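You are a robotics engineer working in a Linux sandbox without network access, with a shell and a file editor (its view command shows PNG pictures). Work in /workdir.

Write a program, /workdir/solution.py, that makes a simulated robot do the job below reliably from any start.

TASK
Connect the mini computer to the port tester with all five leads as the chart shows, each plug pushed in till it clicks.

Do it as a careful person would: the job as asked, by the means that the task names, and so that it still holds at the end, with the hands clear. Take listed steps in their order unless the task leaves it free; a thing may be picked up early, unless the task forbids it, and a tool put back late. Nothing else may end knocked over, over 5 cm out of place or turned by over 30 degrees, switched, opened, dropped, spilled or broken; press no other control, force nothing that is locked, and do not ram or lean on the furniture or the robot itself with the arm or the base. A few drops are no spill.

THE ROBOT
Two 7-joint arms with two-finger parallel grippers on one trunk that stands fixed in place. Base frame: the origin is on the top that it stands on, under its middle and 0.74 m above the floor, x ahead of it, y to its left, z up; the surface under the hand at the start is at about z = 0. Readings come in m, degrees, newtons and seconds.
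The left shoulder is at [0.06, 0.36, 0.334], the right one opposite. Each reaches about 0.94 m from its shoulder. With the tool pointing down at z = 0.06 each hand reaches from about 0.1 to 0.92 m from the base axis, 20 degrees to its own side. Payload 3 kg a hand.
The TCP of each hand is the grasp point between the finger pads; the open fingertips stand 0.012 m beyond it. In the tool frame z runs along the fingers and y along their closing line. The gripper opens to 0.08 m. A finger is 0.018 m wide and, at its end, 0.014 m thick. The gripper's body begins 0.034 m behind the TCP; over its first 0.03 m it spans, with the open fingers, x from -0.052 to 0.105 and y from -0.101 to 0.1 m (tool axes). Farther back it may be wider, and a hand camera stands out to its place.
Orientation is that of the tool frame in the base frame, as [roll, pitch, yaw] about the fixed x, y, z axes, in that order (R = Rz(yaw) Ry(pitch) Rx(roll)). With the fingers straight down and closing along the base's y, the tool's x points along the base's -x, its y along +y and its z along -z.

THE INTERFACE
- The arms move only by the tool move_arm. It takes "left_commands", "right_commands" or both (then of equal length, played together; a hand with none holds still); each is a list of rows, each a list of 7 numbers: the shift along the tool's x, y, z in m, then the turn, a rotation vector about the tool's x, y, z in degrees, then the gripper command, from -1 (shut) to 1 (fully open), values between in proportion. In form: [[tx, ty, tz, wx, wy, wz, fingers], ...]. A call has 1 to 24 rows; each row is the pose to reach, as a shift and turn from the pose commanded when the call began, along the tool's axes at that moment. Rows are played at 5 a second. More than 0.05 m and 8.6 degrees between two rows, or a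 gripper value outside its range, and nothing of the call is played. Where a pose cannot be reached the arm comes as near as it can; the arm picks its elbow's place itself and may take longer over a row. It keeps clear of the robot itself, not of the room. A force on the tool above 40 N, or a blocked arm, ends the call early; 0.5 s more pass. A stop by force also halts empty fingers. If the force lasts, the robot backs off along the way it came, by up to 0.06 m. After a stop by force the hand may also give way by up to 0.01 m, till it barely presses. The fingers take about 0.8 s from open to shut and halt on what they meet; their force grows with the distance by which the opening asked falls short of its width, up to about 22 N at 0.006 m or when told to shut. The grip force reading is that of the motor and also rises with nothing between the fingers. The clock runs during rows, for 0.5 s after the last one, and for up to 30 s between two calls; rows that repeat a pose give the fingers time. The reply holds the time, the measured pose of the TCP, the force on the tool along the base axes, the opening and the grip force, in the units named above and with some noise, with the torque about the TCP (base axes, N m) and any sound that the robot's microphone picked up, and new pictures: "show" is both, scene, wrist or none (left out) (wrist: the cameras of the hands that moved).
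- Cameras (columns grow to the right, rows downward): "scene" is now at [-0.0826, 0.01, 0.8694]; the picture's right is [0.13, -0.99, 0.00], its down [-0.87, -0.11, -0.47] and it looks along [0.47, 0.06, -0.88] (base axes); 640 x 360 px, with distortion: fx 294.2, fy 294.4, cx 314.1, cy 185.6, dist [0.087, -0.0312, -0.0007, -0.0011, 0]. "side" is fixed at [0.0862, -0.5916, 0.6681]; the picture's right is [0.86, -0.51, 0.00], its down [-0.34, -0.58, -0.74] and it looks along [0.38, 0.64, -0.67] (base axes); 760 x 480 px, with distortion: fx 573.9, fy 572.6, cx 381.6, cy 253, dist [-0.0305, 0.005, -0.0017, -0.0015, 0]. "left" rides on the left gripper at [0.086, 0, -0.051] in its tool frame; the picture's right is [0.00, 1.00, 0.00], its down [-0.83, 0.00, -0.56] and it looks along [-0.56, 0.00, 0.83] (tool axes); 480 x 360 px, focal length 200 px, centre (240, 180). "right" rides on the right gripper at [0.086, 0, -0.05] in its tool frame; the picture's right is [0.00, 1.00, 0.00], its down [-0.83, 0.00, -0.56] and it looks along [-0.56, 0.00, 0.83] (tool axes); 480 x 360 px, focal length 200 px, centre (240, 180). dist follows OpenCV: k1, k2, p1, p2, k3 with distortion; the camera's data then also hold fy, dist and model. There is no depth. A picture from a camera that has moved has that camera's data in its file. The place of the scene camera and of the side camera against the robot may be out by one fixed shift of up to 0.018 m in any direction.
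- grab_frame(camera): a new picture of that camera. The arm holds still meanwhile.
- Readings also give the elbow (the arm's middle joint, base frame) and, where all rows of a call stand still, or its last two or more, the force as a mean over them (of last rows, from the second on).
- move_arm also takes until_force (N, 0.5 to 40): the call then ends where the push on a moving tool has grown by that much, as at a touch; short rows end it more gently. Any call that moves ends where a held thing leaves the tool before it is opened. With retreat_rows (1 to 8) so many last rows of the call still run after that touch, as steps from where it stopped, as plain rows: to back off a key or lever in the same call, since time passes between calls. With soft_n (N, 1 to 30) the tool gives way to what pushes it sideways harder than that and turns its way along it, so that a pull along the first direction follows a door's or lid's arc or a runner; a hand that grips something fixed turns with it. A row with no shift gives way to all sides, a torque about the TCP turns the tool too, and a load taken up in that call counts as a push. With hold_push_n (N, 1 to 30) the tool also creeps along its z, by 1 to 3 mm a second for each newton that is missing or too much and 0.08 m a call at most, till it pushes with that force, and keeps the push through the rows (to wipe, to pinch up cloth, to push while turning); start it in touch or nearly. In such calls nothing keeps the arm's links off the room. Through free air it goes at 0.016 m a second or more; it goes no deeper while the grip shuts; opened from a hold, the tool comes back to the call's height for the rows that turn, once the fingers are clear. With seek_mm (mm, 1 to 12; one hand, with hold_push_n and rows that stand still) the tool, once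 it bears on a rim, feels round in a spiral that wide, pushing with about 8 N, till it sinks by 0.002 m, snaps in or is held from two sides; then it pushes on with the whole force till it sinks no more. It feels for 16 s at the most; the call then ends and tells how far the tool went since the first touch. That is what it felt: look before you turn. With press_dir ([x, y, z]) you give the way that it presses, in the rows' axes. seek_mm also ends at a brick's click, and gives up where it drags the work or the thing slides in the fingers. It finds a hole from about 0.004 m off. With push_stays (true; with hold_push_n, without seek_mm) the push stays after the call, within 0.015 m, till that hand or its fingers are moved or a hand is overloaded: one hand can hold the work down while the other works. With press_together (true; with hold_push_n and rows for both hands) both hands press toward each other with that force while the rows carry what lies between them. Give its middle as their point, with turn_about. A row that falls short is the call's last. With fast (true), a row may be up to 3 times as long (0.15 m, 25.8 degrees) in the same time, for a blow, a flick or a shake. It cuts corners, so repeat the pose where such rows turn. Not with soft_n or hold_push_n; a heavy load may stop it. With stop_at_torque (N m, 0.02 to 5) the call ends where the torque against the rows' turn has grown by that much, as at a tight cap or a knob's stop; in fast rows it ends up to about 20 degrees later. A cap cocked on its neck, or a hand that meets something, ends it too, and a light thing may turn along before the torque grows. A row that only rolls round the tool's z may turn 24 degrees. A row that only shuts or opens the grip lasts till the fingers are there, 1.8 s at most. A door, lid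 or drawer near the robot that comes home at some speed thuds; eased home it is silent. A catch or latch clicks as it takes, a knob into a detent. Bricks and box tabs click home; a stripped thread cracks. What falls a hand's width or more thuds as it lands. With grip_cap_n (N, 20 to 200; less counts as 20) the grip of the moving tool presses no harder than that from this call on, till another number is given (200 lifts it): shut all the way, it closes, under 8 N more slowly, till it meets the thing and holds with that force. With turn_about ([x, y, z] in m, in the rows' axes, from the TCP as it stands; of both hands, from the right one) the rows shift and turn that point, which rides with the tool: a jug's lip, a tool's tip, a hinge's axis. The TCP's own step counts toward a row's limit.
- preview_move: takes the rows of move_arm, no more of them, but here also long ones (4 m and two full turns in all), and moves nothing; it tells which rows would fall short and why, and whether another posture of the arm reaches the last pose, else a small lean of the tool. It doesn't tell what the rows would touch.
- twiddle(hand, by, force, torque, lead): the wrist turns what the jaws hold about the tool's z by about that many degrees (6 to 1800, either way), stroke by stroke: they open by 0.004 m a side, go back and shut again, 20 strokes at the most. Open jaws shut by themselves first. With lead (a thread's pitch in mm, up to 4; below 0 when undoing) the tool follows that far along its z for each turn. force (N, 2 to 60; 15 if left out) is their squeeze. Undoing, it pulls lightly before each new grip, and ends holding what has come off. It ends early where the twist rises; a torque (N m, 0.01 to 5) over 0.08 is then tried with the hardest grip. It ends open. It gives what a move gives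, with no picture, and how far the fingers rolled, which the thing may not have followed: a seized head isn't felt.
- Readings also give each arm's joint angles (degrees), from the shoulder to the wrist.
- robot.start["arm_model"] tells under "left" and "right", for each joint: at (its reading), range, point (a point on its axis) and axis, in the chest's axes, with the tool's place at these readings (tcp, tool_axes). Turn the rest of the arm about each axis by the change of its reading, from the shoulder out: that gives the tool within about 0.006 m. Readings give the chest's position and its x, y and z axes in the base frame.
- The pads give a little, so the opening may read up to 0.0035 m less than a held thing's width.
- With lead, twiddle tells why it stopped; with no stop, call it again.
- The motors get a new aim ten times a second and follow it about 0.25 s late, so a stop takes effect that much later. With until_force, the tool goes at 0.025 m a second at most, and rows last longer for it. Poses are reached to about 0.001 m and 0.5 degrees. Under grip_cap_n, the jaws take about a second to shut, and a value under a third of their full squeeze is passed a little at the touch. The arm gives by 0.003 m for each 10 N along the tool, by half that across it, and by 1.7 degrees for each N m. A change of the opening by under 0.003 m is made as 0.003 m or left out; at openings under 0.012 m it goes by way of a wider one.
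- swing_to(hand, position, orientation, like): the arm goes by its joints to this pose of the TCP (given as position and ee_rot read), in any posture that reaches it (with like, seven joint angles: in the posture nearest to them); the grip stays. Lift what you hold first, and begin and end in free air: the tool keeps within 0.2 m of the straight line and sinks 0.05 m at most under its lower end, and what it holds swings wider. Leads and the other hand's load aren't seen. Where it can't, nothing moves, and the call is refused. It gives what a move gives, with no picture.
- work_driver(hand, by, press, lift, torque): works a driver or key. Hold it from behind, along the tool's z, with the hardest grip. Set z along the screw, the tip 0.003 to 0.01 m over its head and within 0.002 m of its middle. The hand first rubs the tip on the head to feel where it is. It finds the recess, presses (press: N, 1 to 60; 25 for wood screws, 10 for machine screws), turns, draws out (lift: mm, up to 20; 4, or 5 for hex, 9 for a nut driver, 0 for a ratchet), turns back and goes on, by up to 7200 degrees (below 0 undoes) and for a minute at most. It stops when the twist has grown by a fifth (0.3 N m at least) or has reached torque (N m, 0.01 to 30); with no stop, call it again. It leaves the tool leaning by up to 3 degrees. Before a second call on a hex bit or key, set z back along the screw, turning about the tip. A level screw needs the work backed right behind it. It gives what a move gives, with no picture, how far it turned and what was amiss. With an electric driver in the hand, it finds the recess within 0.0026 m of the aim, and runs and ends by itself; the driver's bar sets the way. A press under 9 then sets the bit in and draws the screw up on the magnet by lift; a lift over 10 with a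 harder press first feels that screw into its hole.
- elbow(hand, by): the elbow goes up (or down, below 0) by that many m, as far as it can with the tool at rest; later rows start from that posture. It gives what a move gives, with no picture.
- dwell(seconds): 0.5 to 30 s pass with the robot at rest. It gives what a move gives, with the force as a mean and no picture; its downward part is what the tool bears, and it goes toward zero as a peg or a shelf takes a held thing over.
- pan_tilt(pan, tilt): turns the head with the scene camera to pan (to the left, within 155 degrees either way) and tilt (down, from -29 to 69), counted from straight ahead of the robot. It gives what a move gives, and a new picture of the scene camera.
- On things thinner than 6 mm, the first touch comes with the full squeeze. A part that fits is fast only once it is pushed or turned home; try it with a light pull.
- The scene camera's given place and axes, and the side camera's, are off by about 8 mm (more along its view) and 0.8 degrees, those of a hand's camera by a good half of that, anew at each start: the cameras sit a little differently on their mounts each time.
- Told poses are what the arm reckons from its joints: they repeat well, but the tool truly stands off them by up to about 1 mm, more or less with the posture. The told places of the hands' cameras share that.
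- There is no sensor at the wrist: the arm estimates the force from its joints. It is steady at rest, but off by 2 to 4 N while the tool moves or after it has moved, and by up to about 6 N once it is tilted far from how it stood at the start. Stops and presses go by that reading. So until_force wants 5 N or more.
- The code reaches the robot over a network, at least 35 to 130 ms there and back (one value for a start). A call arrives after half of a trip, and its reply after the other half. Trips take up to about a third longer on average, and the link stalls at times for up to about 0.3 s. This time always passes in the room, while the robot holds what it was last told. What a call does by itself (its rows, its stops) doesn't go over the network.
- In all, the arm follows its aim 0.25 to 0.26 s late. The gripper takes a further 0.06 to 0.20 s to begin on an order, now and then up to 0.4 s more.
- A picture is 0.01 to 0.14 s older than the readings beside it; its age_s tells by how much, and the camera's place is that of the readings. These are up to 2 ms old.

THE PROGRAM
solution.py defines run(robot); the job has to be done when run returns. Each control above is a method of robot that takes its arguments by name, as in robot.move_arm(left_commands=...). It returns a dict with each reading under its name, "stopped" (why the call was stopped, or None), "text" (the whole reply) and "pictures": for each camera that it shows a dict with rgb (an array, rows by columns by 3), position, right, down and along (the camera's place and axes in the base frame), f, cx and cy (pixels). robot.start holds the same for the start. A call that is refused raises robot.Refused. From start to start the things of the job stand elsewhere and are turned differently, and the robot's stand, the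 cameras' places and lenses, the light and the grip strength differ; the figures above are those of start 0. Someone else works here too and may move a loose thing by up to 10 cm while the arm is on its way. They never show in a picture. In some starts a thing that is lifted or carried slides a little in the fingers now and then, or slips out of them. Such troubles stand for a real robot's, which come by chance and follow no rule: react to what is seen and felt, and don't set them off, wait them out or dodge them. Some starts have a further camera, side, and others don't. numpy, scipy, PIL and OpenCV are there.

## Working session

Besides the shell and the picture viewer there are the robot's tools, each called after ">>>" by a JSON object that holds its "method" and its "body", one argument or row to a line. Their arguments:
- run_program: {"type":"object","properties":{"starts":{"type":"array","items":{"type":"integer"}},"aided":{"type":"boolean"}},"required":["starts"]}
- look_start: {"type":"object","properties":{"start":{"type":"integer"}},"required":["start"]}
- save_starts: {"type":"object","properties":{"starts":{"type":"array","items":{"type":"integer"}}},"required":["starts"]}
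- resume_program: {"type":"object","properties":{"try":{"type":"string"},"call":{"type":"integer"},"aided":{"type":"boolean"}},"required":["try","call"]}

Start 0 reads:
clock: 0.0
left_position: [0.5618, 0.3311, 0.2884]
left_ee_rot: [180.0, 0.1, 179.9]
left_contact_force: [0.0, 0.0, 0.0]
left_moment: [0.0, 0.0, 0.0]
left_gripper_width: 0.08
left_gripper_force: 0.0
left_joint angles: [1.1, -4.8, 2.2, 131.0, 0.2, 53.7, 3.1]
left_elbow: [0.116, 0.356, 0.656]
right_position: [0.5478, -0.1537, 0.2855]
right_ee_rot: [-180.0, 0.0, -180.0]
right_contact_force: [0.0, 0.0, 0.0]
right_moment: [0.0, 0.0, 0.0]
right_gripper_width: 0.08
right_gripper_force: 0.1
right_joint angles: [18.4, -0.1, 4.6, 125.9, 0.0, 54.2, 22.9]
right_elbow: [0.1348, -0.3279, 0.6501]
chest position: [-0.0001, 0.0, 0.3339]
chest axes: [[1.0, 0.0, 0.0], [0.0, 1.0, 0.0], [0.0, 0.0, 1.0]]
head pan, tilt: [7.4, 61.8]
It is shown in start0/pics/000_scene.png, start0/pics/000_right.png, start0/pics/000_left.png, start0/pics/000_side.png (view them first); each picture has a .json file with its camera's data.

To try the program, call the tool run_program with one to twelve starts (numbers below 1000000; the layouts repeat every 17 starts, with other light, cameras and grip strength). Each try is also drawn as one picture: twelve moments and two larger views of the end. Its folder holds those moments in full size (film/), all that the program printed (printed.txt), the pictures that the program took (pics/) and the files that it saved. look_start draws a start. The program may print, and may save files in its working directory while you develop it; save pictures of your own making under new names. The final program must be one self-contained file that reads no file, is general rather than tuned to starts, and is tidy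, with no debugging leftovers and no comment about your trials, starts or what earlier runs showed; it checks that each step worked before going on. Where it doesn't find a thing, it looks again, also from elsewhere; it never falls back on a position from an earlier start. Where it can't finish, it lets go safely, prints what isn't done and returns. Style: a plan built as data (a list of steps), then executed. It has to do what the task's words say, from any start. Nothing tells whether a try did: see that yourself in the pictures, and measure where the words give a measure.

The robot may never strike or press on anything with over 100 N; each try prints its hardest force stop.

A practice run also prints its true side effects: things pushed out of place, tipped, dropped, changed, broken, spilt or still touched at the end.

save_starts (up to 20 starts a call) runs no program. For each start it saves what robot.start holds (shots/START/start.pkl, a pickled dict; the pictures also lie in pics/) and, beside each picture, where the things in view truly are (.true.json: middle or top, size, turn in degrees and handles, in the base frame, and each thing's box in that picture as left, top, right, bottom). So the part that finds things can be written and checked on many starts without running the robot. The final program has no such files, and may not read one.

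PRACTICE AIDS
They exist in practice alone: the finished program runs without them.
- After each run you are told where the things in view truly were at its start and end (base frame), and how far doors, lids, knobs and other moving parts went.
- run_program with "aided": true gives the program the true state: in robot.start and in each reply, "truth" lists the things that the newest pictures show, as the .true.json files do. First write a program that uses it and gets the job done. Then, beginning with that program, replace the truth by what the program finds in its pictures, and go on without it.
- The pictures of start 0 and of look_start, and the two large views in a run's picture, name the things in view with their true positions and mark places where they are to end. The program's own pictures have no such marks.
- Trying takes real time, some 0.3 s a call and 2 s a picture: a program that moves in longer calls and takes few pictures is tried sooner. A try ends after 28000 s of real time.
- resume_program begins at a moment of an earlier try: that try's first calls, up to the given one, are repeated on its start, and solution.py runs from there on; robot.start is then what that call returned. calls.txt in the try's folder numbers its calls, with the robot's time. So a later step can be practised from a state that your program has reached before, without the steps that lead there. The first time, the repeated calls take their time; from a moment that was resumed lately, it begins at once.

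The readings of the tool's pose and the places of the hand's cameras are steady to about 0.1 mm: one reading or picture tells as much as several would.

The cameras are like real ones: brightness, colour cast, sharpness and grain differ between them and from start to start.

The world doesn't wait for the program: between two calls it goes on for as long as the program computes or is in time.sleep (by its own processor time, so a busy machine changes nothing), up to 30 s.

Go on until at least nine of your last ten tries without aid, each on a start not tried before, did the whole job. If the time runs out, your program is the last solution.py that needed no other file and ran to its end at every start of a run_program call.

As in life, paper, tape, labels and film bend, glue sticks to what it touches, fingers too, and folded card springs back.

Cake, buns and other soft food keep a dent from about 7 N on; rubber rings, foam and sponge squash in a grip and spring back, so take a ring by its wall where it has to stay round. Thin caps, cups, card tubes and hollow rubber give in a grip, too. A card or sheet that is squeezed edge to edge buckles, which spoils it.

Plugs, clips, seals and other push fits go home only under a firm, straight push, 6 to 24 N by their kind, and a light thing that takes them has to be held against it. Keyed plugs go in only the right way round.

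```bash
cd /workdir; ls -laR . | head -50; cat start0/pics/*.json; nproc; free -g; python3 -c "import sys,cv2,scipy,numpy;print(sys.version,cv2.__version__,scipy.__version__,numpy.__version__)"
```

```text
.:
total 16
drwxr-xr-x  4 agent agent 4096 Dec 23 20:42 .
drwxr-xr-x 22 root  root  4096 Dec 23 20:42 ..
drwxr-xr-x  2 agent agent 4096 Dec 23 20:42 pics
drwxr-xr-x  3 agent agent 4096 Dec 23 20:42 start0

./pics:
total 8
drwxr-xr-x 2 agent agent 4096 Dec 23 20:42 .
drwxr-xr-x 4 agent agent 4096 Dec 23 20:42 ..

./start0:
total 12
drwxr-xr-x 3 agent agent 4096 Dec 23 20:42 .
drwxr-xr-x 4 agent agent 4096 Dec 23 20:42 ..
drwxr-xr-x 2 agent agent 4096 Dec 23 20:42 pics

./start0/pics:
total 1332
drwxr-xr-x 2 agent agent   4096 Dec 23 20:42 .
drwxr-xr-x 3 agent agent   4096 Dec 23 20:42 ..
-rw-r--r-- 1 agent agent    197 Jan  1  1970 000_left.json
-rw-r--r-- 1 agent agent 194407 Jan  1  1970 000_left.png
-rw-r--r-- 1 agent agent    195 Jan  1  1970 000_right.json
-rw-r--r-- 1 agent agent 207124 Jan  1  1970 000_right.png
-rw-r--r-- 1 agent agent    275 Jan  1  1970 000_scene.json
-rw-r--r-- 1 agent agent 347547 Jan  1  1970 000_scene.png
-rw-r--r-- 1 agent agent    278 Jan  1  1970 000_side.json
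-rw-r--r-- 1 agent agent 585154 Jan  1  1970 000_side.png
{"position": [0.4758, 0.3303, 0.3393], "right": [0.0018, 1.0, -0.0014], "down": [0.8269, -0.0006, 0.5623], "along": [0.5623, -0.0021, -0.8269], "f": 200.4, "cx": 240.0, "cy": 180.0, "age_s": 0.046}{"position": [0.463, -0.1526, 0.3359], "right": [0.0004, 1.0, -0.0014], "down": [0.8274, 0.0004, 0.5616], "along": [0.5616, -0.0014, -0.8274], "f": 200.4, "cx": 240.0, "cy": 180.0, "age_s": 0.03}{"position": [-0.0826, 0.01, 0.8694], "right": [0.1288, -0.9917, 0.0], "down": [-0.8737, -0.1135, -0.473], "along": [0.4691, 0.0609, -0.8811], "f": 294.2, "cx": 314.1, "cy": 185.6, "fy": 294.4, "dist": [0.087, -0.0312, -0.0007, -0.0011, 0], "model": "radial", "age_s": 0.034}{"position": [0.0862, -0.5916, 0.6681], "right": [0.8623, -0.5063, 0.0], "down": [-0.3384, -0.5764, -0.7438], "along": [0.3766, 0.6414, -0.6684], "f": 573.9, "cx": 381.6, "cy": 253.0, "fy": 572.6, "dist": [-0.0305, 0.005, -0.0017, -0.0015, 0], "model": "radial", "age_s": 0.036}2
               total        used        free      shared  buff/cache   available
Mem:               3           0           3           0           0           3
Swap:              0           0           0
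3.13.15 (main, Aug  5 2026, 12:25:43) [GCC 15.3.0] 4.12.0 1.16.1 2.3.5
```

View /workdir/start0/pics/000_scene.png

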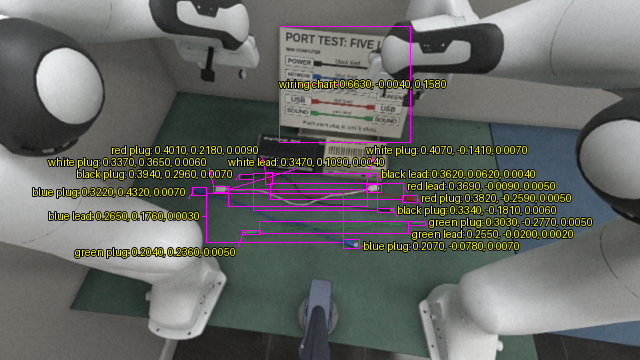

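View /workdir/start0/pics/000_right.png

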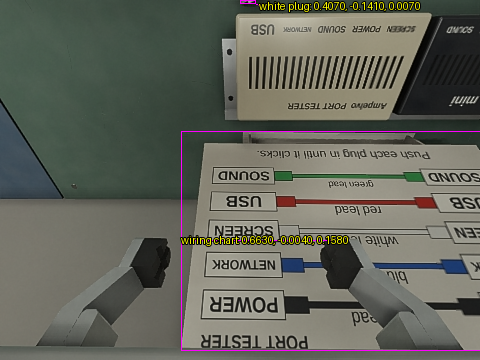

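View /workdir/start0/pics/000_left.png

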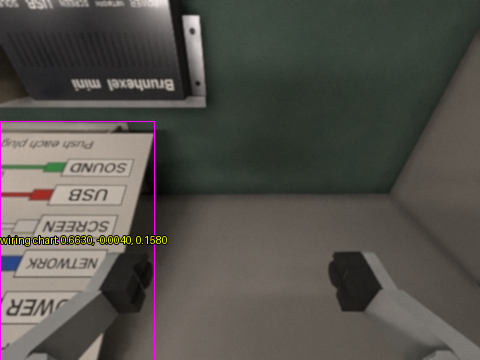

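View /workdir/start0/pics/000_side.png

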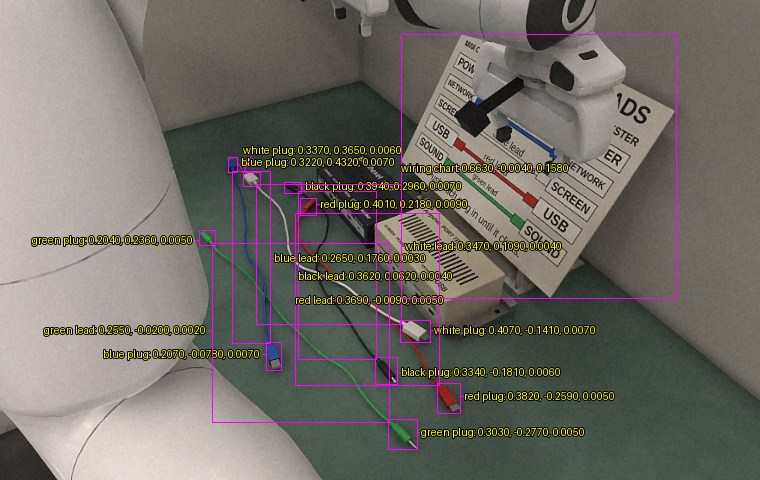

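>>> {"method": "save_starts", "body": {
  "starts": [0,1,2,3,4,5,6,7,8,9,10,11,12,13,14,15,16]
}}

```text
shots/0: start.pkl, pics/000_scene.true.json, pics/000_right.true.json, pics/000_left.true.json, pics/000_side.true.json
shots/1: start.pkl, pics/000_scene.true.json, pics/000_right.true.json, pics/000_left.true.json, pics/000_side.true.json
shots/2: start.pkl, pics/000_scene.true.json, pics/000_right.true.json, pics/000_left.true.json, pics/000_side.true.json
shots/3: start.pkl, pics/000_scene.true.json, pics/000_right.true.json, pics/000_left.true.json, pics/000_side.true.json
shots/4: start.pkl, pics/000_scene.true.json, pics/000_right.true.json, pics/000_left.true.json, pics/000_side.true.json
shots/5: start.pkl, pics/000_scene.true.json, pics/000_right.true.json, pics/000_left.true.json, pics/000_side.true.json
shots/6: start.pkl, pics/000_scene.true.json, pics/000_right.true.json, pics/000_left.true.json, pics/000_side.true.json
shots/7: start.pkl, pics/000_scene.true.json, pics/000_right.true.json, pics/000_left.true.json, pics/000_side.true.json
shots/8: start.pkl, pics/000_scene.true.json, pics/000_right.true.json, pics/000_left.true.json, pics/000_side.true.json
shots/9: start.pkl, pics/000_scene.true.json, pics/000_right.true.json, pics/000_left.true.json, pics/000_side.true.json
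shots/10: start.pkl, pics/000_scene.true.json, pics/000_right.true.json, pics/000_left.true.json, pics/000_side.true.json
shots/11: start.pkl, pics/000_scene.true.json, pics/000_right.true.json, pics/000_left.true.json, pics/000_side.true.json
shots/12: start.pkl, pics/000_scene.true.json, pics/000_right.true.json, pics/000_left.true.json, pics/000_side.true.json
shots/13: start.pkl, pics/000_scene.true.json, pics/000_right.true.json, pics/000_left.true.json, pics/000_side.true.json
shots/14: start.pkl, pics/000_scene.true.json, pics/000_right.true.json, pics/000_left.true.json, pics/000_side.true.json
shots/15: start.pkl, pics/000_scene.true.json, pics/000_right.true.json, pics/000_left.true.json, pics/000_side.true.json
shots/16: start.pkl, pics/000_scene.true.json, pics/000_right.true.json, pics/000_left.true.json, pics/000_side.true.json
```

```bash
cd /workdir; ls -R shots/0; cat shots/0/pics/000_scene.true.json; echo; cat shots/0/pics/000_right.true.json; echo; python3 -c "
import pickle
s=pickle.load(open('shots/0/start.pkl','rb'))
for k,v in s.items():
    if k=='pictures':
        for c,p in v.items(): print(c,{a:(b.shape if a=='rgb' else b) for a,b in p.items()})
    else: print(k,':',v)
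"
```

```text
shots/0:
pics
start.pkl

shots/0/pics:
000_left.json
000_left.png
000_left.true.json
000_right.json
000_right.png
000_right.true.json
000_scene.json
000_scene.png
000_scene.true.json
000_side.json
000_side.png
000_side.true.json
{"time_s": 0.0, "things": [{"name": "black lead", "centre": [0.362, 0.062, 0.004], "corners": [[0.333, -0.154, 0.006], [0.333, -0.154, 0.006], [0.401, 0.269, 0.01], [0.401, 0.269, 0.01]], "top_z": 0.01, "box": [253, 173, 377, 210]}, {"name": "black plug", "centre": [0.394, 0.296, 0.007], "size": [0.011, 0.011, 0.04], "yaw": 14.0, "tilt": 83, "foot_top_z": [-0.001, 0.014], "box": [239, 174, 253, 179]}, {"name": "black plug", "centre": [0.334, -0.181, 0.006], "size": [0.011, 0.011, 0.04], "yaw": -177.0, "tilt": 90, "foot_top_z": [0.0, 0.011], "box": [377, 208, 393, 212]}, {"name": "blue lead", "centre": [0.265, 0.176, 0.003], "corners": [[0.212, -0.051, 0.007], [0.212, -0.051, 0.007], [0.316, 0.405, 0.007], [0.316, 0.405, 0.007]], "top_z": 0.007, "box": [206, 193, 343, 242]}, {"name": "blue plug", "centre": [0.322, 0.432, 0.007], "size": [0.015, 0.013, 0.039], "yaw": -13.0, "tilt": 90, "foot_top_z": [0.0, 0.013], "box": [192, 187, 206, 195]}, {"name": "blue plug", "centre": [0.207, -0.078, 0.007], "size": [0.015, 0.013, 0.039], "yaw": 169.0, "tilt": 90, "foot_top_z": [0.0, 0.013], "box": [343, 239, 359, 248]}, {"name": "white lead", "centre": [0.347, 0.109, 0.004], "corners": [[0.34, 0.338, 0.006], [0.397, -0.115, 0.008], [0.397, -0.115, 0.008], [0.34, 0.338, 0.006]], "top_z": 0.008, "box": [228, 189, 367, 206]}, {"name": "white plug", "centre": [0.337, 0.365, 0.006], "size": [0.02, 0.011, 0.039], "yaw": 6.0, "tilt": 90, "foot_top_z": [0.0, 0.011], "box": [213, 186, 228, 192]}, {"name": "white plug", "centre": [0.407, -0.141, 0.007],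 "size": [0.02, 0.011, 0.039], "yaw": -160.0, "tilt": 88, "foot_top_z": [0.0, 0.015], "box": [366, 184, 381, 192]}, {"name": "red lead", "centre": [0.369, -0.009, 0.005], "corners": [[0.364, 0.192, 0.007], [0.384, -0.233, 0.005], [0.384, -0.233, 0.005], [0.378, 0.204, 0.009]], "top_z": 0.011, "box": [270, 183, 403, 199]}, {"name": "red plug", "centre": [0.401, 0.218, 0.009], "size": [0.016, 0.009, 0.037], "yaw": -57.0, "tilt": 90, "foot_top_z": [0.0, 0.017], "box": [265, 172, 272, 184]}, {"name": "red plug", "centre": [0.382, -0.259, 0.005], "size": [0.016, 0.009, 0.037], "yaw": 176.0, "tilt": 90, "foot_top_z": [0.0, 0.009], "box": [402, 195, 417, 202]}, {"name": "green lead", "centre": [0.255, -0.02, 0.002], "corners": [[0.209, 0.207, 0.005], [0.297, -0.248, 0.005], [0.297, -0.248, 0.005], [0.209, 0.207, 0.005]], "top_z": 0.005, "box": [259, 221, 408, 233]}, {"name": "green plug", "centre": [0.204, 0.236, 0.005], "size": [0.01, 0.01, 0.042], "yaw": 10.0, "tilt": 90, "foot_top_z": [0.0, 0.01], "box": [242, 230, 260, 234]}, {"name": "green plug", "centre": [0.303, -0.277, 0.005], "size": [0.01, 0.01, 0.042], "yaw": -169.0, "tilt": 90, "foot_top_z": [0.0, 0.01], "box": [408, 221, 425, 225]}, {"name": "wiring chart", "centre": [0.663, -0.004, 0.158], "size": [0.42, 0.145, 0.316], "yaw": -90.0, "tilt": 0, "foot_top_z": [0.0, 0.316], "box": [279, 26, 410, 142]}]}
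{"time_s": 0.0, "things": [{"name": "black lead", "centre": [0.362, 0.062, 0.004], "corners": [[0.333, -0.154, 0.006], [0.333, -0.154, 0.006], [0.401, 0.269, 0.01], [0.401, 0.269, 0.01]], "top_z": 0.01}, {"name": "black plug", "centre": [0.394, 0.296, 0.007], "size": [0.011, 0.011, 0.04], "yaw": 14.0, "tilt": 83, "foot_top_z": [-0.001, 0.014]}, {"name": "black plug", "centre": [0.334, -0.181, 0.006], "size": [0.011, 0.011, 0.04], "yaw": -177.0, "tilt": 90, "foot_top_z": [0.0, 0.011]}, {"name": "blue lead", "centre": [0.265, 0.176, 0.003], "corners": [[0.212, -0.051, 0.007], [0.212, -0.051, 0.007], [0.316, 0.405, 0.007], [0.316, 0.405, 0.007]], "top_z": 0.007}, {"name": "blue plug", "centre": [0.322, 0.432, 0.007], "size": [0.015, 0.013, 0.039], "yaw": -13.0, "tilt": 90, "foot_top_z": [0.0, 0.013]}, {"name": "blue plug", "centre": [0.207, -0.078, 0.007], "size": [0.015, 0.013, 0.039], "yaw": 169.0, "tilt": 90, "foot_top_z": [0.0, 0.013]}, {"name": "white lead", "centre": [0.347, 0.109, 0.004], "corners": [[0.34, 0.338, 0.006], [0.397, -0.115, 0.008], [0.397, -0.115, 0.008], [0.34, 0.338, 0.006]], "top_z": 0.008}, {"name": "white plug", "centre": [0.337, 0.365, 0.006], "size": [0.02, 0.011, 0.039], "yaw": 6.0, "tilt": 90, "foot_top_z": [0.0, 0.011]}, {"name": "white plug", "centre": [0.407, -0.141, 0.007], "size": [0.02, 0.011, 0.039], "yaw": -160.0, "tilt": 88, "foot_top_z": [0.0, 0.015], "box": [240, 0, 255, 3]}, {"name": "red lead", "centre": [0.369, -0.009, 0.005], "corners": [[0.364, 0.192, 0.007], [0.384, -0.233, 0.005], [0.384, -0.233, 0.005], [0.378, 0.204, 0.009]], "top_z": 0.011}, {"name": "red plug", "centre": [0.401, 0.218, 0.009], "size": [0.016, 0.009, 0.037], "yaw": -57.0, "tilt": 90, "foot_top_z": [0.0, 0.017]}, {"name": "red plug", "centre": [0.382, -0.259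, 0.005], "size": [0.016, 0.009, 0.037], "yaw": 176.0, "tilt": 90, "foot_top_z": [0.0, 0.009]}, {"name": "green lead", "centre": [0.255, -0.02, 0.002], "corners": [[0.209, 0.207, 0.005], [0.297, -0.248, 0.005], [0.297, -0.248, 0.005], [0.209, 0.207, 0.005]], "top_z": 0.005}, {"name": "green plug", "centre": [0.204, 0.236, 0.005], "size": [0.01, 0.01, 0.042], "yaw": 10.0, "tilt": 90, "foot_top_z": [0.0, 0.01]}, {"name": "green plug", "centre": [0.303, -0.277, 0.005], "size": [0.01, 0.01, 0.042], "yaw": -169.0, "tilt": 90, "foot_top_z": [0.0, 0.01]}, {"name": "wiring chart", "centre": [0.663, -0.004, 0.158], "size": [0.42, 0.145, 0.316], "yaw": -90.0, "tilt": 0, "foot_top_z": [0.0, 0.316], "box": [181, 131, 480, 350]}]}
stopped : None
text : clock: 0.0
left_position: [0.5618, 0.3311, 0.2884]
left_ee_rot: [180.0, 0.1, 179.9]
left_contact_force: [0.0, 0.0, 0.0]
left_moment: [0.0, 0.0, 0.0]
left_gripper_width: 0.08
left_gripper_force: 0.0
left_joint angles: [1.1, -4.8, 2.2, 131.0, 0.2, 53.7, 3.1]
left_elbow: [0.116, 0.356, 0.656]
right_position: [0.5478, -0.1537, 0.2855]
right_ee_rot: [-180.0, 0.0, -180.0]
right_contact_force: [0.0, 0.0, 0.0]
right_moment: [0.0, 0.0, 0.0]
right_gripper_width: 0.08
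right_gripper_force: 0.1
right_joint angles: [18.4, -0.1, 4.6, 125.9, 0.0, 54.2, 22.9]
right_elbow: [0.1348, -0.3279, 0.6501]
chest position: [-0.0001, 0.0, 0.3339]
chest axes: [[1.0, 0.0, 0.0], [0.0, 1.0, 0.0], [0.0, 0.0, 1.0]]
head pan, tilt: [7.4, 61.8]
clock : 0.0
left_position : [0.5618, 0.3311, 0.2884]
left_ee_rot : [180.0, 0.1, 179.9]
left_contact_force : [0.0, 0.0, 0.0]
left_moment : [0.0, 0.0, 0.0]
left_gripper_width : 0.08
left_gripper_force : 0.0
left_joint angles : [1.1, -4.8, 2.2, 131.0, 0.2, 53.7, 3.1]
left_elbow : [0.116, 0.356, 0.656]
right_position : [0.5478, -0.1537, 0.2855]
right_ee_rot : [-180.0, 0.0, -180.0]
right_contact_force : [0.0, 0.0, 0.0]
right_moment : [0.0, 0.0, 0.0]
right_gripper_width : 0.08
right_gripper_force : 0.1
right_joint angles : [18.4, -0.1, 4.6, 125.9, 0.0, 54.2, 22.9]
right_elbow : [0.1348, -0.3279, 0.6501]
chest position : [-0.0001, 0.0, 0.3339]
chest axes : [[1.0, 0.0, 0.0], [0.0, 1.0, 0.0], [0.0, 0.0, 1.0]]
head pan, tilt : [7.4, 61.8]
scene {'position': array([-0.0826,  0.01  ,  0.8694]), 'right': array([ 0.1288, -0.9917,  0.    ]), 'down': array([-0.8737, -0.1135, -0.473 ]), 'along': array([ 0.4691,  0.0609, -0.8811]), 'f': 294.2, 'cx': 314.1, 'cy': 185.6, 'fy': 294.4, 'dist': array([ 0.087 , -0.0312, -0.0007, -0.0011,  0.    ]), 'model': 'radial', 'age_s': 0.034, 'rgb': (360, 640, 3)}
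right {'position': array([ 0.463 , -0.1526,  0.3359]), 'right': array([ 4.0e-04,  1.0e+00, -1.4e-03]), 'down': array([8.274e-01, 4.000e-04, 5.616e-01]), 'along': array([ 0.5616, -0.0014, -0.8274]), 'f': 200.4, 'cx': 240.0, 'cy': 180.0, 'age_s': 0.03, 'rgb': (360, 480, 3)}
left {'position': array([0.4758, 0.3303, 0.3393]), 'right': array([ 0.0018,  1.    , -0.0014]), 'down': array([ 8.269e-01, -6.000e-04,  5.623e-01]), 'along': array([ 0.5623, -0.0021, -0.8269]), 'f': 200.4, 'cx': 240.0, 'cy': 180.0, 'age_s': 0.046, 'rgb': (360, 480, 3)}
side {'position': array([ 0.0862, -0.5916,  0.6681]), 'right': array([ 0.8623, -0.5063,  0.    ]), 'down': array([-0.3384, -0.5764, -0.7438]), 'along': array([ 0.3766,  0.6414, -0.6684]), 'f': 573.9, 'cx': 381.6, 'cy': 253.0, 'fy': 572.6, 'dist': array([-0.0305,  0.005 , -0.0017, -0.0015,  0.    ]), 'model': 'radial', 'age_s': 0.036, 'rgb': (480, 760, 3)}
arm_model : {'left': {'at': [1.08, -4.8, 2.18, 131.03, 0.21, 53.72, 3.05], 'range': [[-164.0, 164.0], [-99.0, 99.0], [-164.0, 164.0], [6.0, 174.0], [-164.0, 164.0], [-33.0, 179.0], [-209.0, 119.0]], 'point': [[0.06, 0.36, 0.0], [0.06, 0.36, 0.0], [0.0335, 0.3605, 0.3149], [0.1156, 0.3558, 0.3218], [0.4736, 0.336, 0.1614], [0.4736, 0.336, 0.1614], [0.5616, 0.3312, 0.0545]], 'axis': [[0.0, 0.0, -1.0], [0.0189, 0.9998, 0.0], [0.0837, -0.0016, -0.9965], [0.0568, 0.9984, 0.0032], [-0.8055, 0.0439, 0.591], [0.0546, 0.9985, 0.0002], [-0.0009, -0.0002, 1.0]], 'slides': [False, False, False, False, False, False, False], 'tcp': [0.5617, 0.3312, -0.0455], 'tool_axes': [[-1.0, 0.0014, -0.0009], [0.0014, 1.0, 0.0002], [0.0009, 0.0002, -1.0]]}, 'right': {'at': [18.38, -0.1, 4.56, 125.91, 0.0, 54.18, 22.93], 'range': [[-164.0, 164.0], [-99.0, 99.0], [-164.0, 164.0], [6.0, 174.0], [-164.0, 164.0], [-33.0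, 179.0], [-209.0, 119.0]], 'point': [[0.06, -0.36, 0.0], [0.06, -0.36, 0.0], [0.0595, -0.3602, 0.316], [0.1354, -0.328, 0.3162], [0.4667, -0.1879, 0.1584], [0.4667, -0.1879, 0.1584], [0.5478, -0.1536, 0.0514]], 'axis': [[0.0, 0.0, 1.0], [-0.3153, 0.949, 0.0], [-0.0017, -0.0006, 1.0], [-0.3897, 0.9209, -0.0001], [0.7469, 0.316, -0.5851], [-0.3897, 0.921, -0.0001], [0.0002, 0.0, -1.0]], 'slides': [False, False, False, False, False, False, False], 'tcp': [0.5478, -0.1536, -0.0486], 'tool_axes': [[-1.0, 0.0, -0.0002], [0.0, 1.0, 0.0], [0.0002, 0.0, -1.0]]}}
```

```bash
cd /workdir; mkdir -p v; python3 -c "
import cv2, numpy as np
ims=[cv2.imread(f'shots/{i}/pics/000_side.png') for i in range(17)]
for k in range(0,17,4):
    g=ims[k:k+4]
    while len(g)<4: g.append(np.zeros_like(ims[0]))
    g=[cv2.resize(x,(760,480)) for x in g]
    cv2.imwrite(f'v/side{k}.png',np.vstack([np.hstack(g[:2]),np.hstack(g[2:])]))
ims=[cv2.imread(f'shots/{i}/pics/000_scene.png') for i in range(17)]
print([x.shape for x in ims])
for k in range(0,17,9):
    g=ims[k:k+9]
    while len(g)<9: g.append(np.zeros_like(ims[0]))
    cv2.imwrite(f'v/scene{k}.png',np.vstack([np.hstack(g[j:j+3]) for j in (0,3,6)]))
"
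python3 -c "
import json
for i in range(17):
    t=json.load(open(f'/workdir/shots/{i}/pics/000_scene.true.json'))['things']
    print(i)
    for x in t:
        if 'lead' not in x['name']: print('   ',x['name'],x['centre'],x['size'],x['yaw'],x['tilt'],x['foot_top_z'])
" | head -80
```

```text
[(360, 640, 3), (360, 640, 3), (360, 640, 3), (360, 640, 3), (360, 640, 3), (360, 640, 3), (360, 640, 3), (360, 640, 3), (360, 640, 3), (360, 640, 3), (360, 640, 3), (360, 640, 3), (360, 640, 3), (360, 640, 3), (360, 640, 3), (360, 640, 3), (360, 640, 3)]
0
    black plug [0.394, 0.296, 0.007] [0.011, 0.011, 0.04] 14.0 83 [-0.001, 0.014]
    black plug [0.334, -0.181, 0.006] [0.011, 0.011, 0.04] -177.0 90 [0.0, 0.011]
    blue plug [0.322, 0.432, 0.007] [0.015, 0.013, 0.039] -13.0 90 [0.0, 0.013]
    blue plug [0.207, -0.078, 0.007] [0.015, 0.013, 0.039] 169.0 90 [0.0, 0.013]
    white plug [0.337, 0.365, 0.006] [0.02, 0.011, 0.039] 6.0 90 [0.0, 0.011]
    white plug [0.407, -0.141, 0.007] [0.02, 0.011, 0.039] -160.0 88 [0.0, 0.015]
    red plug [0.401, 0.218, 0.009] [0.016, 0.009, 0.037] -57.0 90 [0.0, 0.017]
    red plug [0.382, -0.259, 0.005] [0.016, 0.009, 0.037] 176.0 90 [0.0, 0.009]
    green plug [0.204, 0.236, 0.005] [0.01, 0.01, 0.042] 10.0 90 [0.0, 0.01]
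    green plug [0.303, -0.277, 0.005] [0.01, 0.01, 0.042] -169.0 90 [0.0, 0.01]
    wiring chart [0.663, -0.004, 0.158] [0.42, 0.145, 0.316] -90.0 0 [0.0, 0.316]
1
    black plug [0.275, 0.177, 0.006] [0.011, 0.011, 0.04] 1.0 90 [0.0, 0.011]
    black plug [0.283, -0.326, 0.006] [0.011, 0.011, 0.04] -179.0 90 [0.0, 0.011]
    blue plug [0.233, 0.148, 0.007] [0.015, 0.013, 0.039] -2.0 90 [0.0, 0.013]
    blue plug [0.183, -0.369, 0.007] [0.015, 0.013, 0.039] 174.0 90 [0.0, 0.013]
    white plug [0.382, 0.262, 0.006] [0.02, 0.011, 0.039] -6.0 90 [0.0, 0.011]
    white plug [0.33, -0.263, 0.006] [0.02, 0.011, 0.039] 174.0 90 [0.0, 0.011]
    red plug [0.154, 0.153, 0.005] [0.016, 0.009, 0.037] 7.0 90 [0.0, 0.009]
    red plug [0.246, -0.339, 0.005] [0.016, 0.009, 0.037] -176.0 90 [0.0, 0.009]
    green plug [0.353, 0.328, 0.005] [0.01, 0.01, 0.042] -6.0 90 [0.0, 0.01]
    green plug [0.3, -0.191, 0.005] [0.01, 0.01, 0.042] 174.0 90 [0.0, 0.01]
    wiring chart [0.603, -0.017, 0.158] [0.42, 0.145, 0.316] -90.0 0 [0.0, 0.316]
2
    black plug [0.344, 0.147, 0.007] [0.011, 0.011, 0.04] 7.0 88 [0.0, 0.015]
    black plug [0.302, -0.34, 0.006] [0.011, 0.011, 0.04] -170.0 90 [0.0, 0.011]
    blue plug [0.219, 0.11, 0.007] [0.015, 0.013, 0.039] 5.0 90 [0.0, 0.013]
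    blue plug [0.263, -0.412, 0.007] [0.015, 0.013, 0.039] -174.0 90 [0.0, 0.013]
    white plug [0.389, 0.193, 0.006] [0.02, 0.011, 0.039] 3.0 90 [0.0, 0.011]
    white plug [0.413, -0.334, 0.006] [0.02, 0.011, 0.039] -177.0 90 [0.0, 0.011]
    red plug [0.262, 0.199, 0.005] [0.016, 0.009, 0.037] 0.0 90 [0.0, 0.009]
    red plug [0.267, -0.306, 0.005] [0.016, 0.009, 0.037] -180.0 90 [0.0, 0.009]
    green plug [0.399, 0.318, 0.005] [0.01, 0.01, 0.042] -63.0 90 [0.0, 0.01]
    green plug [0.28, -0.191, 0.005] [0.01, 0.01, 0.042] -116.0 90 [0.0, 0.01]
    wiring chart [0.661, -0.05, 0.158] [0.42, 0.145, 0.316] -90.0 0 [0.0, 0.316]
3
    black plug [0.462, 0.393, 0.006] [0.011, 0.011, 0.04] -9.0 90 [0.0, 0.011]
    black plug [0.345, -0.084, 0.006] [0.011, 0.011, 0.04] 163.0 90 [0.0, 0.011]
    blue plug [0.164, 0.288, 0.007] [0.015, 0.013, 0.039] 3.0 90 [0.0, 0.013]
    blue plug [0.194, -0.234, 0.007] [0.015, 0.013, 0.039] -177.0 90 [0.0, 0.013]
    white plug [0.382, 0.305, 0.006] [0.02, 0.011, 0.039] 1.0 90 [0.0, 0.011]
    white plug [0.418, -0.222, 0.006] [0.02, 0.011, 0.039] -175.0 90 [0.0, 0.011]
    red plug [0.251, 0.223, 0.005] [0.016, 0.009, 0.037] 7.0 90 [0.0, 0.009]
    red plug [0.312, -0.278, 0.005] [0.016, 0.009, 0.037] -173.0 90 [0.0, 0.009]
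    green plug [0.329, 0.414, 0.005] [0.01, 0.01, 0.042] 8.0 90 [0.0, 0.01]
    green plug [0.398, -0.096, 0.005] [0.01, 0.01, 0.042] 179.0 90 [0.0, 0.01]
    wiring chart [0.664, 0.021, 0.158] [0.42, 0.145, 0.316] -89.0 0 [0.0, 0.316]
4
    black plug [0.344, 0.283, 0.006] [0.011, 0.011, 0.04] 6.0 90 [0.0, 0.011]
    black plug [0.438, -0.21, 0.006] [0.011, 0.011, 0.04] -168.0 90 [0.0, 0.011]
    blue plug [0.209, 0.374, 0.007] [0.015, 0.013, 0.039] -5.0 90 [0.0, 0.013]
    blue plug [0.161, -0.147, 0.007] [0.015, 0.013, 0.039] 175.0 90 [0.0, 0.013]
    white plug [0.385, 0.424, 0.006] [0.02, 0.011, 0.039] -2.0 90 [0.0, 0.011]
    white plug [0.37, -0.1, 0.006] [0.02, 0.011, 0.039] 179.0 90 [0.0, 0.011]
    red plug [0.263, 0.228, 0.005] [0.016, 0.009, 0.037] 6.0 90 [0.0, 0.009]
    red plug [0.315, -0.273, 0.005] [0.016, 0.009, 0.037] -174.0 90 [0.0, 0.009]
    green plug [0.303, 0.326, 0.005] [0.01, 0.01, 0.042] -6.0 90 [0.0, 0.01]
    green plug [0.244, -0.188, 0.005] [0.01, 0.01, 0.042] 174.0 90 [0.0, 0.01]
    port tester [0.491, -0.012, 0.039] [0.2, 0.11, 0.078] -90.0 0 [0.0, 0.078]
5
    black plug [0.409, 0.22, 0.006] [0.011, 0.011, 0.04] 1.0 90 [0.0, 0.011]
    black plug [0.422, -0.283, 0.006] [0.011, 0.011, 0.04] -179.0 90 [0.0, 0.011]
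    blue plug [0.238, 0.378, 0.007] [0.015, 0.013, 0.039] 8.0 90 [0.0, 0.013]
    blue plug [0.208, -0.131, 0.007] [0.015, 0.013, 0.039] -178.0 90 [0.0, 0.013]
    white plug [0.354, 0.271, 0.006] [0.02, 0.011, 0.039] 0.0 90 [0.0, 0.011]
    white plug [0.351, -0.256, 0.006] [0.02, 0.011, 0.039] 180.0 90 [0.0, 0.011]
    red plug [0.317, 0.195, 0.005] [0.016, 0.009, 0.037] 1.0 90 [0.0, 0.009]
    red plug [0.326, -0.31, 0.005] [0.016, 0.009, 0.037] -179.0 90 [0.0, 0.009]
    green plug [0.197, 0.303, 0.005] [0.01, 0.01, 0.042] 12.0 90 [0.0, 0.01]
    green plug [0.288, -0.21, 0.005] [0.01, 0.01, 0.042] -170.0 90 [0.0, 0.01]
    wiring chart [0.672, 0.043, 0.158] [0.42, 0.145, 0.316] -90.0 0 [0.0, 0.316]
6
    black plug [0.334, 0.297, 0.006] [0.011, 0.011, 0.04] 12.0 90 [0.0, 0.011]
    black plug [0.439, -0.195, 0.006] [0.011, 0.011, 0.04] -168.0 90 [0.0, 0.011]
    blue plug [0.224, 0.352, 0.007] [0.015, 0.013, 0.039] 5.0 90 [0.0, 0.013]
    blue plug [0.266, -0.169, 0.007] [0.015, 0.013, 0.039] -175.0 90 [0.0, 0.013]
    white plug [0.393, 0.416, 0.006] [0.02, 0.011, 0.039] 2.0 90 [0.0, 0.011]
    white plug [0.408, -0.111, 0.006] [0.02, 0.011, 0.039] -177.0 88 [0.0, 0.012]
    red plug [0.194, 0.275, 0.005] [0.016, 0.009, 0.037] 3.0 90 [0.0, 0.009]Exception ignored on flushing sys.stdout:
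BrokenPipeError: [Errno 32] Broken pipe
```

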